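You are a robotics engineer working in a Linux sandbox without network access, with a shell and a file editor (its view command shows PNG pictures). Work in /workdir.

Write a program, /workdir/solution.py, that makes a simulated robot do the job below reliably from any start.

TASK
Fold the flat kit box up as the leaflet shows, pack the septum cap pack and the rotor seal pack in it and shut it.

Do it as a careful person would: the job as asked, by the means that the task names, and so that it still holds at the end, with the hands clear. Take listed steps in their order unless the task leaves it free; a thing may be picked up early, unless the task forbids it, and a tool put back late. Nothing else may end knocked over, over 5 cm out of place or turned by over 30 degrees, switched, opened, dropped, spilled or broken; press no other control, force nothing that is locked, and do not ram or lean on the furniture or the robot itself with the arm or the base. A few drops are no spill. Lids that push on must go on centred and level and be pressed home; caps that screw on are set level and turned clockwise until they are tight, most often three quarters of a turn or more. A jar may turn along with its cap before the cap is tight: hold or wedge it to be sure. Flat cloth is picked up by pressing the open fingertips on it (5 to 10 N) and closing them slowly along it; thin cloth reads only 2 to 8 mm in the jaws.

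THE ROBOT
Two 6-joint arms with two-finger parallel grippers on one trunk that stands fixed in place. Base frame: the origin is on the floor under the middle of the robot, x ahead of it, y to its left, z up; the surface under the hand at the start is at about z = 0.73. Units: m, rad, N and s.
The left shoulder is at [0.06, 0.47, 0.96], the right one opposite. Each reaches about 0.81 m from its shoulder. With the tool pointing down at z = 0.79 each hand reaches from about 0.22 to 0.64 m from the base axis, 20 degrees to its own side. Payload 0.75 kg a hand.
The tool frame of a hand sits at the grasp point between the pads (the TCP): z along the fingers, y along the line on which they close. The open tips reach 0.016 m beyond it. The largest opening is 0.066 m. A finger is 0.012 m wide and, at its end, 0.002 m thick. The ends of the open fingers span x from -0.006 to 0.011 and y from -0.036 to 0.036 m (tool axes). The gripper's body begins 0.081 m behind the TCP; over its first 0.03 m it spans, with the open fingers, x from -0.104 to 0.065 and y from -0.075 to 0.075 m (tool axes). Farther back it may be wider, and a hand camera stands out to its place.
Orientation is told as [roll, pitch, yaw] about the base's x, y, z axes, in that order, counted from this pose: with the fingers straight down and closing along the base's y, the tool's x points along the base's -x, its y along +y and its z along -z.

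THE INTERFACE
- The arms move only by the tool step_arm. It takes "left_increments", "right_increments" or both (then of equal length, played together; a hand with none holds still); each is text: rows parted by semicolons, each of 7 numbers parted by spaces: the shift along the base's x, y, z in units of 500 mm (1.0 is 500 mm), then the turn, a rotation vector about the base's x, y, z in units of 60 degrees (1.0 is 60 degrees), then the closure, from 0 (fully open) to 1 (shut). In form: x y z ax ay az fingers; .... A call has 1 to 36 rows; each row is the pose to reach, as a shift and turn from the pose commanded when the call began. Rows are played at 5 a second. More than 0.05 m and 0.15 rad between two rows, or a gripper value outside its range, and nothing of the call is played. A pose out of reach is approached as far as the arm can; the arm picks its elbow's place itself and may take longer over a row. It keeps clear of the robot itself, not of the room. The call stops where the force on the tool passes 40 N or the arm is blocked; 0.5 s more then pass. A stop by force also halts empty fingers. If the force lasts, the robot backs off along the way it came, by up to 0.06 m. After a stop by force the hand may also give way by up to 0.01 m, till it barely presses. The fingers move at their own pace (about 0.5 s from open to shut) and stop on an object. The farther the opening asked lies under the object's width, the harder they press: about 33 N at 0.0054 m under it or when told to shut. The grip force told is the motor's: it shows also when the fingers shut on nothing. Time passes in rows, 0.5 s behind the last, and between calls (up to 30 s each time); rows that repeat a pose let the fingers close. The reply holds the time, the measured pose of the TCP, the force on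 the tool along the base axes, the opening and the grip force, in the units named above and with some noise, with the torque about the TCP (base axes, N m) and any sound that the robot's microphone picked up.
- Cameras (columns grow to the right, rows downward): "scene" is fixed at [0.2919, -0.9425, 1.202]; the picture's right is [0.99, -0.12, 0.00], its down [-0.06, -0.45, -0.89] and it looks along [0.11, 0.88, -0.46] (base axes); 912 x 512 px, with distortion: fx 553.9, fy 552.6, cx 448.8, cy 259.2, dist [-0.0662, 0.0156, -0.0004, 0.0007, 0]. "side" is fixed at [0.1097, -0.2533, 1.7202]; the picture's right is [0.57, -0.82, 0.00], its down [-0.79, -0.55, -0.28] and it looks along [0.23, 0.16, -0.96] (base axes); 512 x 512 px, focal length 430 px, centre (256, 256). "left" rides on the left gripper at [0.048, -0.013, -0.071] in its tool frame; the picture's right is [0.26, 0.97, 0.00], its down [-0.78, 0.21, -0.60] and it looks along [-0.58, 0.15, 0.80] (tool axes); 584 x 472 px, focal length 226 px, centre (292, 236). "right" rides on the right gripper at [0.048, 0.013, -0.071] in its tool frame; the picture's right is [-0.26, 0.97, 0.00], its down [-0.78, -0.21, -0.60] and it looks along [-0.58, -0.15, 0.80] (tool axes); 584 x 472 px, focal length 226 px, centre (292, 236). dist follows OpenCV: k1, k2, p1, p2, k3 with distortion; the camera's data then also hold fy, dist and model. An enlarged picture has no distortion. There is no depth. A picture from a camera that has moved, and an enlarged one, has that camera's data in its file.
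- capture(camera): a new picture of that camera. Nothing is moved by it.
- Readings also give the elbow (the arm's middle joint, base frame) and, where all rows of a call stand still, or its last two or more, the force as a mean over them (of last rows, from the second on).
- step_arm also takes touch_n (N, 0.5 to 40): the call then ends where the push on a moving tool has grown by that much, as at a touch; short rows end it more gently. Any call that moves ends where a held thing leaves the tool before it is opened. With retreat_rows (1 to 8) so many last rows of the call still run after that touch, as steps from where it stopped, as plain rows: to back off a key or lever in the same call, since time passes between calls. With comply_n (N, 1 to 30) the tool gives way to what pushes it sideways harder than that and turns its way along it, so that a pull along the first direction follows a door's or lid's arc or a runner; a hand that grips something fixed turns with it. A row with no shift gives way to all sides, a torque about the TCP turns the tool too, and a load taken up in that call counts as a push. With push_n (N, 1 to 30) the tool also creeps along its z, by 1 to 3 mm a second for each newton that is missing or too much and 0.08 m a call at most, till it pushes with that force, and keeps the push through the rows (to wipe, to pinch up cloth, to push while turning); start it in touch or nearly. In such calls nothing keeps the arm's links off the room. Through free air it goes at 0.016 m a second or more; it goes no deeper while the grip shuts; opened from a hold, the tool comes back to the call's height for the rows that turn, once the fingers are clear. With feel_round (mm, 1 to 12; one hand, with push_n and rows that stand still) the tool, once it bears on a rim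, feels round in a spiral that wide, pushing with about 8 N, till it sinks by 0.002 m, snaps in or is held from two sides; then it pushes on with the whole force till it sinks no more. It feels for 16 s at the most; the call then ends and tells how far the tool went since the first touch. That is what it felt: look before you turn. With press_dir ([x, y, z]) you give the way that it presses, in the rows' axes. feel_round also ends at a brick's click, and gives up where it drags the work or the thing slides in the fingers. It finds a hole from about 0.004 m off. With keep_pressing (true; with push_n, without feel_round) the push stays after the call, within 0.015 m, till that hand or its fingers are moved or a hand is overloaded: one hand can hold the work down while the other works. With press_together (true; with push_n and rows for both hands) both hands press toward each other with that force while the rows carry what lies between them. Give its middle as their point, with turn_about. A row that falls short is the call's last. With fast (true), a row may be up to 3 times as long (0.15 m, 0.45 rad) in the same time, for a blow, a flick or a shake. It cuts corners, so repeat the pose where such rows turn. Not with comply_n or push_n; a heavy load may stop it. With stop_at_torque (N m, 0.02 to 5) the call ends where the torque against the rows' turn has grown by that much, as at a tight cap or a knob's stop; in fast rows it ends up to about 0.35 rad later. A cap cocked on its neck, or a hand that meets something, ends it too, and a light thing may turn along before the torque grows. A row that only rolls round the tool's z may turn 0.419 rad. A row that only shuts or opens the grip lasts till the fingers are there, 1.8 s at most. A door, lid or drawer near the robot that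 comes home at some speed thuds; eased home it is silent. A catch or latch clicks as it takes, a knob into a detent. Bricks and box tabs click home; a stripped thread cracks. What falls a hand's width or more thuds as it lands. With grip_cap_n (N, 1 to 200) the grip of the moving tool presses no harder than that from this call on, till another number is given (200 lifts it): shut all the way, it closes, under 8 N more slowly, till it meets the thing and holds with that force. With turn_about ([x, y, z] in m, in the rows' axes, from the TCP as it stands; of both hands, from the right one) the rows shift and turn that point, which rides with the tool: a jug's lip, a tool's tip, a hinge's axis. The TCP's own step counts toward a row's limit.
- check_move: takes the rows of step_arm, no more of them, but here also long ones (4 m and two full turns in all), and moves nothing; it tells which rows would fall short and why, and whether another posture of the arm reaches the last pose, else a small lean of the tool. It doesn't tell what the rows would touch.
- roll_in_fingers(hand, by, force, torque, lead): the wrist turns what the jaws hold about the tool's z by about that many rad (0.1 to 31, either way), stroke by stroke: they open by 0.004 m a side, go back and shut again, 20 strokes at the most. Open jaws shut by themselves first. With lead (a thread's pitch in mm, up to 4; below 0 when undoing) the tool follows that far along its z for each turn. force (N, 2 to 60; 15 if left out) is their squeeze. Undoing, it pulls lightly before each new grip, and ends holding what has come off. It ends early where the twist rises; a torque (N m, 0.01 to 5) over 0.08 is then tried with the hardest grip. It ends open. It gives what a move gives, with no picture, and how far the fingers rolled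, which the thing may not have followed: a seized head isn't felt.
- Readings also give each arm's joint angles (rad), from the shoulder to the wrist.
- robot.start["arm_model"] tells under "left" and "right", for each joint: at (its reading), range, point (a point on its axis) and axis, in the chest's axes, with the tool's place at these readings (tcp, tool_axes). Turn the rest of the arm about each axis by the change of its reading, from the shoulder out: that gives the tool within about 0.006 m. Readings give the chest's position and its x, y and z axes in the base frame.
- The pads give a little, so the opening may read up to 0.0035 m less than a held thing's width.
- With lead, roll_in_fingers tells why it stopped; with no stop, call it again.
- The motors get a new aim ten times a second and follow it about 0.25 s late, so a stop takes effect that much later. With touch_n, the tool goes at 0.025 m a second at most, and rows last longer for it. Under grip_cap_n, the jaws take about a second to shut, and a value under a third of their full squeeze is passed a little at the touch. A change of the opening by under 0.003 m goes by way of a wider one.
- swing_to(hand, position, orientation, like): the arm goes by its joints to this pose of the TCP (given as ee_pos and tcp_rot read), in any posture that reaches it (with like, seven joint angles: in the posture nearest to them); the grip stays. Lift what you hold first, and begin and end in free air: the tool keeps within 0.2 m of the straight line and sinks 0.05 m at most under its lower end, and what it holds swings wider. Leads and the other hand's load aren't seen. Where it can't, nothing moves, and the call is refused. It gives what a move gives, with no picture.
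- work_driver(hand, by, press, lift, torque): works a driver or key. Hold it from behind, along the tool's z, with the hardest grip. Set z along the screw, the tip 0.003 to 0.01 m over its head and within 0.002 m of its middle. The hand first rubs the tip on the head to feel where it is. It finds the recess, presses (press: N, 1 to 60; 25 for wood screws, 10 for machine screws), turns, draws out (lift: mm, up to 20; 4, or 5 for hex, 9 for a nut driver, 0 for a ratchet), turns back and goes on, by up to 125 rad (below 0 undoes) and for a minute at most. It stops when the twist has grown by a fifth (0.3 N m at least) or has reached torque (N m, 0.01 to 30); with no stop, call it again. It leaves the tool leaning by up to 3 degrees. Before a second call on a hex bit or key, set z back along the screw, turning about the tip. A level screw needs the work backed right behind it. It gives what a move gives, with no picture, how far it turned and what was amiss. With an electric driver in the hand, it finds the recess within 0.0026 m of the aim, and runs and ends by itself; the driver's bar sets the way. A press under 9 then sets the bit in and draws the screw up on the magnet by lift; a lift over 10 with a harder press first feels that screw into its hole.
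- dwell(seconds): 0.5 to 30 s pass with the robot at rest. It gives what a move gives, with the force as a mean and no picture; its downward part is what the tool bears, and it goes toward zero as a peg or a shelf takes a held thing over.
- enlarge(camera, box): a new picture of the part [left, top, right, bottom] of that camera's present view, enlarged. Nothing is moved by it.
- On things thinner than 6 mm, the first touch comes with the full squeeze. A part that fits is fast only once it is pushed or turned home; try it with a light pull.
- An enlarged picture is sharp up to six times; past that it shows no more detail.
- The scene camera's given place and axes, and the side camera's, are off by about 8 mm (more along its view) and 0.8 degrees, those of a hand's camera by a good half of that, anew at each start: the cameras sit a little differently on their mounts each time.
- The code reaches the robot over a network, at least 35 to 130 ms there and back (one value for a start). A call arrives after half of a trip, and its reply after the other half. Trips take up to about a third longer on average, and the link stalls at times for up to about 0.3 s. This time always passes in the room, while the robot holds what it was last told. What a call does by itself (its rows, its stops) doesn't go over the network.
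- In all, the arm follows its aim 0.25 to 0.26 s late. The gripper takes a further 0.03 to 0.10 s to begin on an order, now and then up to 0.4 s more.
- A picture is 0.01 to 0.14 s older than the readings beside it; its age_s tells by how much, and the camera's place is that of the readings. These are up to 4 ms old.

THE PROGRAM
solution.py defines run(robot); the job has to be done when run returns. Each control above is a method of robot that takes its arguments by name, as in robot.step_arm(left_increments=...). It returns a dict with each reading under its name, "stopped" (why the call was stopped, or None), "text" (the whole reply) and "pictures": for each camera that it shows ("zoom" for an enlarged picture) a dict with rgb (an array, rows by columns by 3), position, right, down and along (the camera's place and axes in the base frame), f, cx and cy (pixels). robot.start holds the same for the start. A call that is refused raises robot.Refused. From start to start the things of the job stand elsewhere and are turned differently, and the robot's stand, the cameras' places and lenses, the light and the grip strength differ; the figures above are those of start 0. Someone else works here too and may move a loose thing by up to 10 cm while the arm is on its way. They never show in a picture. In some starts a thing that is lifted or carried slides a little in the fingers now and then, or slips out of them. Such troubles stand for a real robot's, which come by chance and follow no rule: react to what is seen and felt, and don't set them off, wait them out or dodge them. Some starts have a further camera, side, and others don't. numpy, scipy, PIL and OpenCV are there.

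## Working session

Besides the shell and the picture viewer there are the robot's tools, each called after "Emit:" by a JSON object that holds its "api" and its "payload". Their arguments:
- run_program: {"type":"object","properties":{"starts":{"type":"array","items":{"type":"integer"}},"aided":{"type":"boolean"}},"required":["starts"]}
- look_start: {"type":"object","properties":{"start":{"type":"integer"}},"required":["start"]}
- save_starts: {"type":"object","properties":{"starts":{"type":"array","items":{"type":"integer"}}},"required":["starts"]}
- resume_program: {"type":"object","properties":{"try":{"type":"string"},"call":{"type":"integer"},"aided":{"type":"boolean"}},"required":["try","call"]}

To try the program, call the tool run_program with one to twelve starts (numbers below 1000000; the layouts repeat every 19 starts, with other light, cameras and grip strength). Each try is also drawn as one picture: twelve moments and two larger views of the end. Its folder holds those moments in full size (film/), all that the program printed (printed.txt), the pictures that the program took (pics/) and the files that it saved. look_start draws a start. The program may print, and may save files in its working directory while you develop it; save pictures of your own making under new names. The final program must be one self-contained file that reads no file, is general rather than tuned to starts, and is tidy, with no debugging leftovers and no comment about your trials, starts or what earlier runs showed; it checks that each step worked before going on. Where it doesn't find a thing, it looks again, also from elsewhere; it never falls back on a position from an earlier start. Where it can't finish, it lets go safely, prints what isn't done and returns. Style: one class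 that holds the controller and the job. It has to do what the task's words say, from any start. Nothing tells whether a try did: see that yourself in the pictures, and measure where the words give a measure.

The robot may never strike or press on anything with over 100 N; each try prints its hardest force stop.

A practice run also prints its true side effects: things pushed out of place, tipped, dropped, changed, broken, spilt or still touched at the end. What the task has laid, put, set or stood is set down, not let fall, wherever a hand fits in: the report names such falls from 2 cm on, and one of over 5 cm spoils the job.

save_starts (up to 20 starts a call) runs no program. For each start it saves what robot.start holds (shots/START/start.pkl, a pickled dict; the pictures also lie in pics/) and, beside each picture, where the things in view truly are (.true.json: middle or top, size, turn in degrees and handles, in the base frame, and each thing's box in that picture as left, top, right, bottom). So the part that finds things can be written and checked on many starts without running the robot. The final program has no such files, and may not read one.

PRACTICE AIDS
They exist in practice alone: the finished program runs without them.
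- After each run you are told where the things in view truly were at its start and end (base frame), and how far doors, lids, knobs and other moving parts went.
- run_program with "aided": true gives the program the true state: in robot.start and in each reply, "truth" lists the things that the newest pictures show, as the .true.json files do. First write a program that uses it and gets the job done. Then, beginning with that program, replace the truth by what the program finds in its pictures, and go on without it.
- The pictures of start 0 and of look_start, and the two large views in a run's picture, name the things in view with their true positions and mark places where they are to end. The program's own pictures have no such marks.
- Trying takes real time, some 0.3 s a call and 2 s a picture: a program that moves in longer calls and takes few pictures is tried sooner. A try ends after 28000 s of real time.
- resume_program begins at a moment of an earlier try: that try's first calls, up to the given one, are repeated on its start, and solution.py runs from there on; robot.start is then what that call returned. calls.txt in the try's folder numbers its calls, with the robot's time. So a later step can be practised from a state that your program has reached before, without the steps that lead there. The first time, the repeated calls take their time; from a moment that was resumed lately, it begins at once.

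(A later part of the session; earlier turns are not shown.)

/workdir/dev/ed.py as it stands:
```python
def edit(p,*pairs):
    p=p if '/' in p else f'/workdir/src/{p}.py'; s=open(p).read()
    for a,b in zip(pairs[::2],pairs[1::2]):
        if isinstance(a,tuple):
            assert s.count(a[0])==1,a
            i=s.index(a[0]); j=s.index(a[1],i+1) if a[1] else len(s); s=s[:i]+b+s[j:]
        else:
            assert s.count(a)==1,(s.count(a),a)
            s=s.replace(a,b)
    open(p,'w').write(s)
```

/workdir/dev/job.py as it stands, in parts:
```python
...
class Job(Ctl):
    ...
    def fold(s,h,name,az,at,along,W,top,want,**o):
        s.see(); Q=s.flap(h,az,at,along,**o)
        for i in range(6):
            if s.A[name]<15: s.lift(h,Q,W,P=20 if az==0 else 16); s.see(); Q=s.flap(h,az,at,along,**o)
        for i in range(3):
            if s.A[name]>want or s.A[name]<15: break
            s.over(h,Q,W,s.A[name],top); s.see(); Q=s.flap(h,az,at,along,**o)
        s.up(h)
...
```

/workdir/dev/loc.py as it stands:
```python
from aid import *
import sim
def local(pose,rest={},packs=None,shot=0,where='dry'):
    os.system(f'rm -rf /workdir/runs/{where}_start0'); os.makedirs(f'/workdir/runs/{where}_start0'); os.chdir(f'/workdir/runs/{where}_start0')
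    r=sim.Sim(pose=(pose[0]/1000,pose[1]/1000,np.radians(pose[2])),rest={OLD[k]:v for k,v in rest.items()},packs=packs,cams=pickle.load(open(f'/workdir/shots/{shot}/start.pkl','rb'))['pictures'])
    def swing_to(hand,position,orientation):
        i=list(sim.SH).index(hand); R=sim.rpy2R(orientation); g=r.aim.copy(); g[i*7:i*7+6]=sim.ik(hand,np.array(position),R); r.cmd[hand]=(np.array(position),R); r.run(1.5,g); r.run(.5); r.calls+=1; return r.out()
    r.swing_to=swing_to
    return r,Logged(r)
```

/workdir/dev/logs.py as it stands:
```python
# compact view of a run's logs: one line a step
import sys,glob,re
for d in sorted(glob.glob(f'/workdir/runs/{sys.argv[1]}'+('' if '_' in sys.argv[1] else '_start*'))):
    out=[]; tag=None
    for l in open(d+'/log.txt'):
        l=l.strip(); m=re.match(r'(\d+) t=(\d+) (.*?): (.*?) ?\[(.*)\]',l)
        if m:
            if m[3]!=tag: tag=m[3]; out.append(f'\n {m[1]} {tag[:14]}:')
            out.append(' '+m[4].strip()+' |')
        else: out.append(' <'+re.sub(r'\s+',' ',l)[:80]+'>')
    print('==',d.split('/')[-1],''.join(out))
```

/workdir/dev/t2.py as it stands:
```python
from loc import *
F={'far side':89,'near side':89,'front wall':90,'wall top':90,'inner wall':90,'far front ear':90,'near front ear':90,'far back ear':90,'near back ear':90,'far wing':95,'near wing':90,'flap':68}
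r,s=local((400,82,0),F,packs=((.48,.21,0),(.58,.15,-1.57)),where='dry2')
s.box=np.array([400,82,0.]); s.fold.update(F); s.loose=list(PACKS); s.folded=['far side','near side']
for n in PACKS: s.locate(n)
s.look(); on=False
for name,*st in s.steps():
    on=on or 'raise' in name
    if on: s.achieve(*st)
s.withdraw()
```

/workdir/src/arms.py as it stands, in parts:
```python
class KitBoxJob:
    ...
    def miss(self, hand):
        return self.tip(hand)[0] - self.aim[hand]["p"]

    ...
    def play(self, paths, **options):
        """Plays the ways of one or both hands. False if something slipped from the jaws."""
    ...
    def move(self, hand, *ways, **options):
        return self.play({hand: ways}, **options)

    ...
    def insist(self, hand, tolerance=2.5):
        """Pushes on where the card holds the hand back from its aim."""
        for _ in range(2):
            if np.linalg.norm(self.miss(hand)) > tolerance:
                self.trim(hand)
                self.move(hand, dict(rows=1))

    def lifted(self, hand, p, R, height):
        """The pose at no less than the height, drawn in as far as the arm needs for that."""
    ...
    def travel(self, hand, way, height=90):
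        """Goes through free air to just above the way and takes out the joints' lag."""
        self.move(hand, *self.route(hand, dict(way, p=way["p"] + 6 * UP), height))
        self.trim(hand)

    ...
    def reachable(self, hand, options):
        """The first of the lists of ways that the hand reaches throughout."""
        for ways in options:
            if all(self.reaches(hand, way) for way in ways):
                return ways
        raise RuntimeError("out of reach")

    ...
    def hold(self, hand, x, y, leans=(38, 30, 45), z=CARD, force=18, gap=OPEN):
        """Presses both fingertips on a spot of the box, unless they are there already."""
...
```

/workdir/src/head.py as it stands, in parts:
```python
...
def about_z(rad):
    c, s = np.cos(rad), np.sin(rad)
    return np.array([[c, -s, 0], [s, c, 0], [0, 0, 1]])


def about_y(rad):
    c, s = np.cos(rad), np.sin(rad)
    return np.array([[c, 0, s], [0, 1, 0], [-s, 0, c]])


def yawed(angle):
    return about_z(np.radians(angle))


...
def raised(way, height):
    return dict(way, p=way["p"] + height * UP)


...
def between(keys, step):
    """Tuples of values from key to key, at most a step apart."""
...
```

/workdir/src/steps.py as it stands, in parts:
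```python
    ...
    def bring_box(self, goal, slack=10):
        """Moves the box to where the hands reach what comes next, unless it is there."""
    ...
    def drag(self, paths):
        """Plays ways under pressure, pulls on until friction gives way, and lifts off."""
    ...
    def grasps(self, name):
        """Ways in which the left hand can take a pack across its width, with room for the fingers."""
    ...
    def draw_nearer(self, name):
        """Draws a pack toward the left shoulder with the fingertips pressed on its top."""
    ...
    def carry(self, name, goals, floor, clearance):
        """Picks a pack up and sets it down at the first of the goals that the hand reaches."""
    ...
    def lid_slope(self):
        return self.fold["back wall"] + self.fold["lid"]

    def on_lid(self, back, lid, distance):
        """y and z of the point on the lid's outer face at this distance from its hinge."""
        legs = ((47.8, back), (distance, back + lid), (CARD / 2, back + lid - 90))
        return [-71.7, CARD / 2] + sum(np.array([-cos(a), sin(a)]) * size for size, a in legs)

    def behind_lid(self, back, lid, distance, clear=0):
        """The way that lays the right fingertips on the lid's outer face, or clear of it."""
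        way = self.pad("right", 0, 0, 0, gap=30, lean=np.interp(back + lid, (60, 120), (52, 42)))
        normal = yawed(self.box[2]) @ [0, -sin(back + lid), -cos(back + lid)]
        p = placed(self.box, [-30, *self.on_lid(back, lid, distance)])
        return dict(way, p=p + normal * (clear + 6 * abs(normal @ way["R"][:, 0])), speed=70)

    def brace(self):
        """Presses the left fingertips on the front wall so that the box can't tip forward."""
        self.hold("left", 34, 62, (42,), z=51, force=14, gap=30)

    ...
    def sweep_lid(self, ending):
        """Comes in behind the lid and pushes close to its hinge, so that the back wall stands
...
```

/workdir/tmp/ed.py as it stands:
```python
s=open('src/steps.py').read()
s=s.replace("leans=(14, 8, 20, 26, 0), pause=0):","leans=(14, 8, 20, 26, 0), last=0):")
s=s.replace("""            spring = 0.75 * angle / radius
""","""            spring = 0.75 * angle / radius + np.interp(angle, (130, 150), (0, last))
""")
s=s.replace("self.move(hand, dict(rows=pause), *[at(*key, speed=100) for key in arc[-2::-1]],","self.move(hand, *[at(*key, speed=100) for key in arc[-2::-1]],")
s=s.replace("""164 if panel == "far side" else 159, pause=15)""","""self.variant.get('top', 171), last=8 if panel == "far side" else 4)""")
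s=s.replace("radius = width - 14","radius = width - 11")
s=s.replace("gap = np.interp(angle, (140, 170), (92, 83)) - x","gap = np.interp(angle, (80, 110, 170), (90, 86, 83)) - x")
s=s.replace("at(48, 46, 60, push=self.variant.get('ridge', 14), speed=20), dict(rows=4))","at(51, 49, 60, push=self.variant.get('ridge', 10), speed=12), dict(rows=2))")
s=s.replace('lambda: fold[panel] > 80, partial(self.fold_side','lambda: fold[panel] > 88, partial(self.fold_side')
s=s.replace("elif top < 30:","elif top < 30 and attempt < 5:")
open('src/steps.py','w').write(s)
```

```bash
cd /workdir/dev; cp -r ../src ../old/src_063; python - <<'E'
from ed import edit
edit('steps',('    def shut(self, attempt):','    # ------------------------------------------------------------------ the job'),'''    def tuck_flap(self, deeper):
        """The right hand lowers the lid while the left one bends the flap in past the front wall."""
        def at(lid, flap, radius, clear=0):
            heading = 90 + lid + flap
            y, z = (self.on_lid(90, lid, 133) + radius * np.array([-cos(heading), sin(heading)])
                    + (CARD / 2 + clear) * np.array([-sin(heading), -cos(heading)]))
            way = self.pad("left", 20, y + 4, z - 4, gap=30, lean=45, speed=60)
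            return dict(way, force=yawed(self.box[2]) @ [0, -np.interp(flap, (70, 110), (0, 2)), 0])

        flap = self.fold["flap"]
        self.sweep_lid([(90, 50, 90), (88, 54, 90)])
        self.holding.pop("left")
        self.move("left", dict(force=np.zeros(6)), dict(p=self.aim["left"]["p"] + 10 * UP, rows=2),
                  at(80, 50, 40, 12), at(66, flap - 5, 48, 30))
        self.move("right", dict(self.behind_lid(89, 66, 90), speed=30))
        keys = between([(flap, 24, 15), (flap, 24, 0), (118, 23, -deeper)], 8)
        self.move("left", *[at(66, *key) for key in keys], dict(rows=1))
        self.insist("left")
        keys = between([(66, 118, 23, -deeper), (74, 116, 22, -deeper), (79, 104, 12, 0)], 3)
        self.play({"left": [at(*key) for key in keys],
                   "right": [self.behind_lid(89, key[0] + 2, 90) for key in keys] + [dict(rows=1)]})
        if self.miss("right")[2] > 7:
            raise RuntimeError("the flap has caught on the front wall")
        self.move("left", at(79, 70, 8, 12), at(70, 60, 40, 30))

    def shut(self, attempt):
        """Tucks the flap in and presses the lid home. The flap's spring against the inner wall
        is what keeps the lid shut."""
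        self.focus = 0
        if self.lid_slope() > 155:
            self.travel("right", self.behind_lid(89, self.lid_slope() - 89, 90, clear=6), 110)
        else:
            self.bring_box((384, 42, 0), 25)
            self.brace()
            self.tuck_flap(min(2 * attempt, 5))
        down = self.behind_lid(90, 91, 90)
        self.move("right", dict(down, speed=25), dict(force=-(6 + min(2 * attempt, 6)) * UP, rows=3),
                  dict(rows=2))
        self.move("right", dict(force=np.zeros(6), rows=2), dict(raised(down, 15), speed=30))

''',
'self.hold("left", 34, 62, (42,), z=51','self.hold("left", 34, 65, (42,), z=51',
'clear=14)','clear=16)',
('    def draw_nearer(self, name):','    def carry('),'''    def draw_nearer(self, name):
        """Draws a pack that can't be taken with the fingertips pressed on its top: toward the
        left shoulder if it is too far off, else toward the free middle of the table."""
        spot, top = self.packs[name][:2], PACKS[name][2]
        toward = SHOULDER["left"][:2] - spot
        distance, radial = np.linalg.norm(toward), np.degrees(np.arctan2(-toward[1], -toward[0]))
        if distance < 500:
            toward = [440, 170] - spot
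        shift = np.r_[toward, 0] / np.linalg.norm(toward) * max(distance - 545, 40)
        start, *_, end = self.reachable("left", (
            [dict(p=np.r_[spot, top + 6 * abs(sin(lean)) + z] + part * shift, gap=20,
                  R=yawed(radial + turn) @ about_y(-np.radians(lean)) @ TOOL_DOWN)
             for part, z in ((0, 0), (0, 50), (1, 0))]
            for turn in (0, 45, -45, 90, -90) for lean in (15, 25, 33, 40, 47, 0, -12)))
        self.travel("left", raised(start, 3), 70)
        self.move("left", dict(start, speed=30), dict(force=-7 * UP))
        self.drag({"left": [dict(end, speed=60)]})

''')
edit('looks','''                way = dict(p=np.r_[outlook, 210.0], R=TOOL_DOWN, gap=OPEN)
''','''                way = dict(self.lifted("left", np.r_[outlook, 0], TOOL_DOWN, 210), gap=OPEN)
''')
E
cat > t7.py <<'E'
from loc import *
s=object.__new__(KitBoxJob); s.errors={c:0*z for c,z in ERRORS.items()}; s.box=np.array([384,42,0.]); s.fold={n:90 for n in PANELS}; s.aim={}
class Done(Exception): pass
def tr(h,w,z): raise Done
s.travel=tr
name='septum cap pack'
for y in range(380,-60,-30):
    row=''
    for x in range(200,760,20):
        n=0; d=0
        for yaw in range(0,180,30):
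            s.packs={name:np.array([x,y,yaw*1.])}; s.fold['far side']=0
            n+=any(True for g in s.grasps(name))
        try: s.draw_nearer(name)
        except Done: d=1
        except RuntimeError: pass
        row+=f'{n}'+('.' if d else 'x')+' '
    print(f'{y:4d}',row)
print('    ',' '.join(f'{x//10:2d}' for x in range(200,760,20)))
E
OMP_NUM_THREADS=1 python t7.py; OMP_NUM_THREADS=1 python t2.py | tail; python logs.py dry2; grep -E "shut|tuck" ../runs/dry2_start0/trace.txt | cut -c1-230
```

```text
 380 1x 2x 2. 4. 6. 6. 6. 6. 6. 6. 6. 6. 6. 6. 6. 6. 6. 6. 6. 6. 6. 6. 6. 5. 4. 3. 2. 0x 
 350 1x 2. 2. 5. 6. 6. 6. 6. 6. 6. 6. 6. 6. 6. 6. 6. 6. 6. 6. 6. 6. 6. 6. 4. 4. 3. 2. 0x 
 320 1x 2. 2. 5. 6. 6. 6. 6. 6. 6. 6. 6. 6. 6. 6. 6. 6. 6. 6. 6. 6. 6. 6. 4. 4. 2. 2. 0x 
 290 1x 3. 3. 5. 6. 6. 6. 6. 6. 6. 6. 6. 6. 6. 6. 6. 6. 6. 6. 6. 6. 6. 5. 4. 4. 2. 0x 0x 
 260 1. 3. 3. 5. 6. 6. 6. 6. 6. 6. 6. 6. 6. 6. 6. 6. 6. 6. 6. 6. 6. 5. 4. 4. 3. 2. 0x 0x 
 230 1. 3. 3. 4. 6. 6. 6. 6. 6. 6. 6. 6. 6. 6. 6. 6. 6. 6. 6. 6. 6. 5. 4. 3. 2. 1x 0x 0x 
 200 1. 3. 3. 4. 6. 6. 6. 6. 6. 6. 6. 6. 6. 6. 6. 6. 6. 6. 6. 6. 5. 5. 3. 3. 2. 0x 0x 0x 
 170 1. 3. 3. 4. 6. 6. 6. 6. 6. 6. 6. 6. 6x 6. 6. 6. 6. 6. 6. 5. 5. 3. 3. 2. 0x 0x 0x 0x 
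 140 1. 3. 3. 4. 6. 6. 6. 6. 6. 6. 6. 6. 6. 6. 6. 6. 6. 6. 5. 5. 3. 3. 3. 1x 0x 0x 0x 0x 
 110 1. 3. 3. 4. 6. 6. 6. 6. 6. 6. 6. 6. 6. 6. 6. 6. 6. 5. 5. 4. 3. 3. 1x 0x 0x 0x 0x 0x 
  80 1. 3. 3. 4. 6. 6. 6. 6. 6. 6. 6. 6. 6. 6. 6. 6. 5. 4. 4. 3. 2. 1x 0x 0x 0x 0x 0x 0x 
  50 1. 3. 3. 4. 6. 6. 6. 6. 6. 6. 6. 6. 6. 6. 6. 4. 4. 4. 3. 2. 1x 0x 0x 0x 0x 0x 0x 0x 
  20 1. 3. 3. 4. 6. 6. 6. 6. 6. 6. 6. 6. 6. 5. 4. 4. 4. 2. 2. 0x 0x 0x 0x 0x 0x 0x 0x 0x 
 -10 1. 3. 3. 4. 6. 6. 6. 6. 6. 6. 6. 5. 5. 4. 4. 3. 2. 2. 0x 0x 0x 0x 0x 0x 0x 0x 0x 0x 
 -40 1. 2. 3. 4. 6. 6. 6. 6. 5. 5. 5. 4. 4. 3. 2. 2. 0x 0x 0x 0x 0x 0x 0x 0x 0x 0x 0x 0x 
     20 22 24 26 28 30 32 34 36 38 40 42 44 46 48 50 52 54 56 58 60 62 64 66 68 70 72 74
== dry2_start0  <TEXT 1 heard: click, click> <PACK sep [480 210 0] v3> <PACK rot [580 150 -90] v3>
 14 survey: front=90 top=90 in=90 flap=67 fs=90 ffe=90 fbe=90 fw=95 ns=90 nfe=90 nbe=90 nw=90 q66 |
 25 raise the back: q70 | lid=20 q72 | back=32 lid=26 fw=91 q59 | <PACK sep [480 210 0]> <PACK sep [417 42 -90]>
 66 pack the septu: q54 | <PACK rot [580 150 -90]> <PACK rot [354 42 -91]>
 80 pack the rotor: q57 |
 98 shut the lid: back=90 lid=93 (ERR flap-19) q60 | <ALL DONE>
84 tuck_flap/sweep_lid r at[-30 -4 106] e[1 -1 -1] dR[0. -0.1 -0.1] F0 w30.0/30.0 g0 box[0 -1] back=89 lid=54
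85 shut/tuck_flap l at[20 111 102] e[1 0 0] dR[-0. -0.2 0. ] F0 w30.0/30.0 g0 box[0 -1] 
86 shut/tuck_flap r at[-30  8 90] e[1 0 -1] dR[0. -0. -0.2] F0 w30.0/30.0 g0 box[0 -1] back=91 lid=64
87 shut/tuck_flap l at[20 53 82] e[0 0 -1] dR[0.1 -0.1 -0. ] F2 w30.0/30.0 g0 box[0 -1] flap=116
88 shut/tuck_flap l at[20 63 64] e[1 2 -2] dR[0.3 -0.2 0.1] F3 w30.0/30.0 g0 r at[-30 15 70] e[3 -1 2] dR[0.2 -0.1 -0.3] F4 w29.9/30.0 g0 box[1 0] lid=78 flap=96
89 shut/tuck_flap l at[20 108 95] e[1 0 0] dR[-0. -0.2 0. ] F0 w30.0/30.0 g0 box[1 0] back=89 lid=81 flap=94
90 achieve/shut r at[-30 18 53] e[3 -3 -3] dR[-0.3 0. -0.4] F5 w30.0/30.0 g0 box[1 0] lid=94 flap=83
91 achieve/shut r at[-30 18 68] e[0 1 1] dR[0.2 -0.2 -0. ] F0 w30.0/30.0 g0 box[1 0] 
# 98 t=192 shut the lid: back=90 lid=93 (ERR flap-19) q60 [387.  42.  -1.] 10.7score:1293: RuntimeWarning: invalid value encountered in divide
```

```bash
cd /workdir/dev; python - <<'E'
from ed import edit
edit('steps','''        shift = np.r_[toward, 0] / np.linalg.norm(toward) * max(distance - 545, 40)
''','''        shift = about_z(np.arctan2(toward[1], toward[0]))[:, 0] * max(distance - 545, 40)
''')
E
cd ..; for s in 41 48; do grep -B4 -A2 "FAIL.*flatten" runs/063_start$s/trace.txt | cut -c1-220; done; grep -B3 -A1 "FAIL.*crease" runs/063_start39/trace.txt | cut -c1-200;  grep -B8 -A1 "FAIL.*lock" runs/063_start48/trace.txt | cut -c1-250; grep -h Interr runs/063_start4[18]/printed.txt | sort | uniq -c | cut -c1-330
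```

```text
200 fold_ear/twist_ear r at[-51 -76 30] e[4 1 0] dR[0.6 -0.4 0.1] F15 w1.8/0.0 g31 box[-1 0] nbe=75
201 fold_ear/twist_ear r at[-51 -76 65] e[2 -1 0] dR[0.2 0.1 0.2] F6 w30.1/30.0 g0 box[-1 0] nbe=61
202 flatten_ear/travel r at[-76 -110  38] e[1 0 2] dR[0.4 0. -0. ] F5 w40.6/41.1 g0 box[-1 0] 
203 fold_ear/flatten_ear r at[-61 -62 34] e[0 0 0] dR[0. 0. 0.] F7 w53.2/53.2 g0 box[1 1] ns=92 nbe=103
#    FAIL 203 row 13 (right hand):  40 N (the re fold_ear/flatten_ear
212 look/overlook l at[ 1 155 116] e[-1 1 0] dR[0.  0. -0.1] F11 w65.9/65.9 g0 r at[ -1 -155 116] e[0 0 1] dR[0.2 -0.2 0.2] F10 w66.3/66.3 g0 box[1 1] ns=87 nbe=61
# 215 t=398 near back ear in: nbe=63 q79 [343. -26.   1.] 1.7s
199 fold_ear/twist_ear r at[-51 -76 30] e[2 0 -1] dR[0.2 0. -0.1] F13 w1.8/0.0 g32 box[0 0] nbe=74
200 fold_ear/twist_ear r at[-51 -76 65] e[2 0 0] dR[-0.2 0.3 -0.2] F8 w29.6/30.0 g0 box[0 0] nbe=61
201 flatten_ear/travel r at[-76 -110  38] e[0 0 1] dR[0.1 0.2 0.2] F5 w41.1/41.1 g0 box[0 0] 
202 fold_ear/flatten_ear r at[-64 -60 34] e[0 0 0] dR[0. 0. 0.] F3 w49.9/49.9 g0 box[0 0] ns=92 nbe=110
#    FAIL 202 row 14 (right hand):  40 N (the re fold_ear/flatten_ear
211 look/overlook l at[ 2 155 116] e[0 -1 1] dR[-0.2 -0.1 -0.2] F10 w65.7/65.7 g0 r at[ -2 -155 116] e[0 2 0] dR[0.2 -0.  0.1] F9 w65.6/65.6 g0 box[0 0] ns=87 nbe=62
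# 214 t=397 near back ear in: nbe=64 q79 [344. -29.   1.] 1.4s
164 fold_side/crease r at[-98 -32  1] e[-7 -1 -1] dR[-1.  0.6 0.6] F28 w52.2/0.0 g11 box[-3 1] 
165 fold_side/crease r at[-98 -32 20] e[-1 2 -1] dR[0.5 -0.5 0.8] F35 w47.2/0.0 g9 box[-2 2] ns=44
166 fold_side/crease r at[-102 -28  21] e[0 0 0] dR[0. 0. 0.] F14 w53.3/53.3 g0 box[0 3] ns=18
#    FAIL 166 row 2 (right hand):  41 N (the rea fold_side/crease
175 look/overlook l at[-9 155 116] e[1 -1 1] dR[-0.1 -0.  0. ] F13 w65.9/65.9 g0 r at[ 9 -115 116] e[0 0 0] dR[-0. -0.2 0. ] F11 w65.7/65.7 g0 box[2 3] 
--
345 fold_on_lid/crease r at[ 0 -263  1] e[0 -3 -1] dR[-0.6 0.6 0.5] F25 w55.0/0.0 g10 box[0 -3] 
346 fold_on_lid/crease r at[ 0 -260  16] e[2 -1 -2] dR[0.2 0.3 0.5] F33 w50.5/0.0 g10 box[1 -2] flap=46
347 fold_on_lid/crease r at[ 2 -262  16] e[0 0 0] dR[0. 0. 0.] F6 w55.9/55.9 g0 box[2 -1] flap=18
#    FAIL 347 row 2 (right hand):  42 N (the rea fold_on_lid/crease
356 look/overlook l at[-2 155 116] e[1 -1 1] dR[-0.1 -0.1 -0.3] F7 w66.1/66.1 g0 r at[ 2 -295 116] e[-2 -1 -1] dR[0.1 0.4 0. ] F4 w66.4/66.4 g0 box[2 2] 
309 lock_front/press l at[48 56 50] e[6 1 -5] dR[2.5 -1.7 3. ] F33 w0.0/0.0 g23 r at[-50 69 20] e[4 -2 5] dR[-0.4 -0.4 -0.7] F14 w5.3/0.0 g4 box[2 -3] nfe=90
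310 lock_front/press l at[48 56 50] e[5 3 -4] dR[1.5 -1.2 2.4] F10 w0.0/0.0 g23 r at[-50 69 20] e[3 -2 4] dR[-0.6 -0.2 -0.5] F11 w4.2/0.0 g30 box[2 -2] nfe=91
311 lock_front/press l at[48 56 50] e[5 3 -4] dR[1.4 -1.2 2.5] F11 w0.0/0.0 g23 r at[-50 69 20] e[3 -2 5] dR[-0.5 -0.2 -0.5] F11 w4.2/0.0 g32 box[2 -2] 
312 lock_front/press l at[48 56 50] e[5 3 -5] dR[1.6 -1.3 2.4] F17 w0.0/0.0 g23 r at[-50 69 20] e[3 -2 5] dR[-0.5 -0.2 -0.4] F9 w4.2/0.0 g31 box[2 -2] 
313 lock_front/press l at[48 56 50] e[5 3 -5] dR[1.9 -1.5 2.4] F22 w0.0/0.0 g23 r at[-50 69 20] e[3 -2 5] dR[-0.5 -0.2 -0.4] F9 w4.2/0.0 g31 box[2 -2] 
314 lock_front/press l at[48 56 50] e[6 3 -5] dR[1.9 -1.6 2.5] F23 w0.0/0.0 g22 r at[-50 69 20] e[3 -2 5] dR[-0.5 -0.2 -0.4] F13 w4.7/0.0 g5 box[2 -2] 
315 lock_front/press l at[48 56 50] e[5 2 -4] dR[2.2 -1.5 2.7] F32 w0.0/0.0 g23 r at[-50 69 20] e[3 -1 4] dR[-0.4 -0.1 -0.5] F13 w5.2/0.0 g4 box[2 -2] 
316 lock_front/press l at[54 56 49] e[0 0 0] dR[0. 0. 0.] F8 w0.0/0.0 g0 r at[-46 67 24] e[0 0 0] dR[0. 0. 0.] F2 w5.2/5.2 g4 box[2 -3] front=22
#    FAIL 316 row 3 (left hand):  51 N (the read fold_front/lock_front/press
325 look/overlook l at[ 0 205 116] e[1 0 0] dR[-0.1 -0.1 -0.1] F8 w65.9/66.0 g0 r at[ 0 -115 116] e[1 1 1] dR[0.3 -0.1 0.2] F10 w65.9/66.0 g0 box[12 14] nfe=93
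     10 Interrupted: out of reach
      1 Interrupted: stopped in row 13 (right hand): the force on the tool passed its limit at 40 N (the readings are from after the stop); the commanded pose is now the measured one
      1 Interrupted: stopped in row 14 (right hand): the force on the tool passed its limit at 40 N (the readings are from after the stop); the commanded pose is now the measured one
      1 Interrupted: stopped in row 3 (left hand): the force on the tool passed its limit at 51 N (the readings are from after the stop); the commanded pose is now the measured one
```

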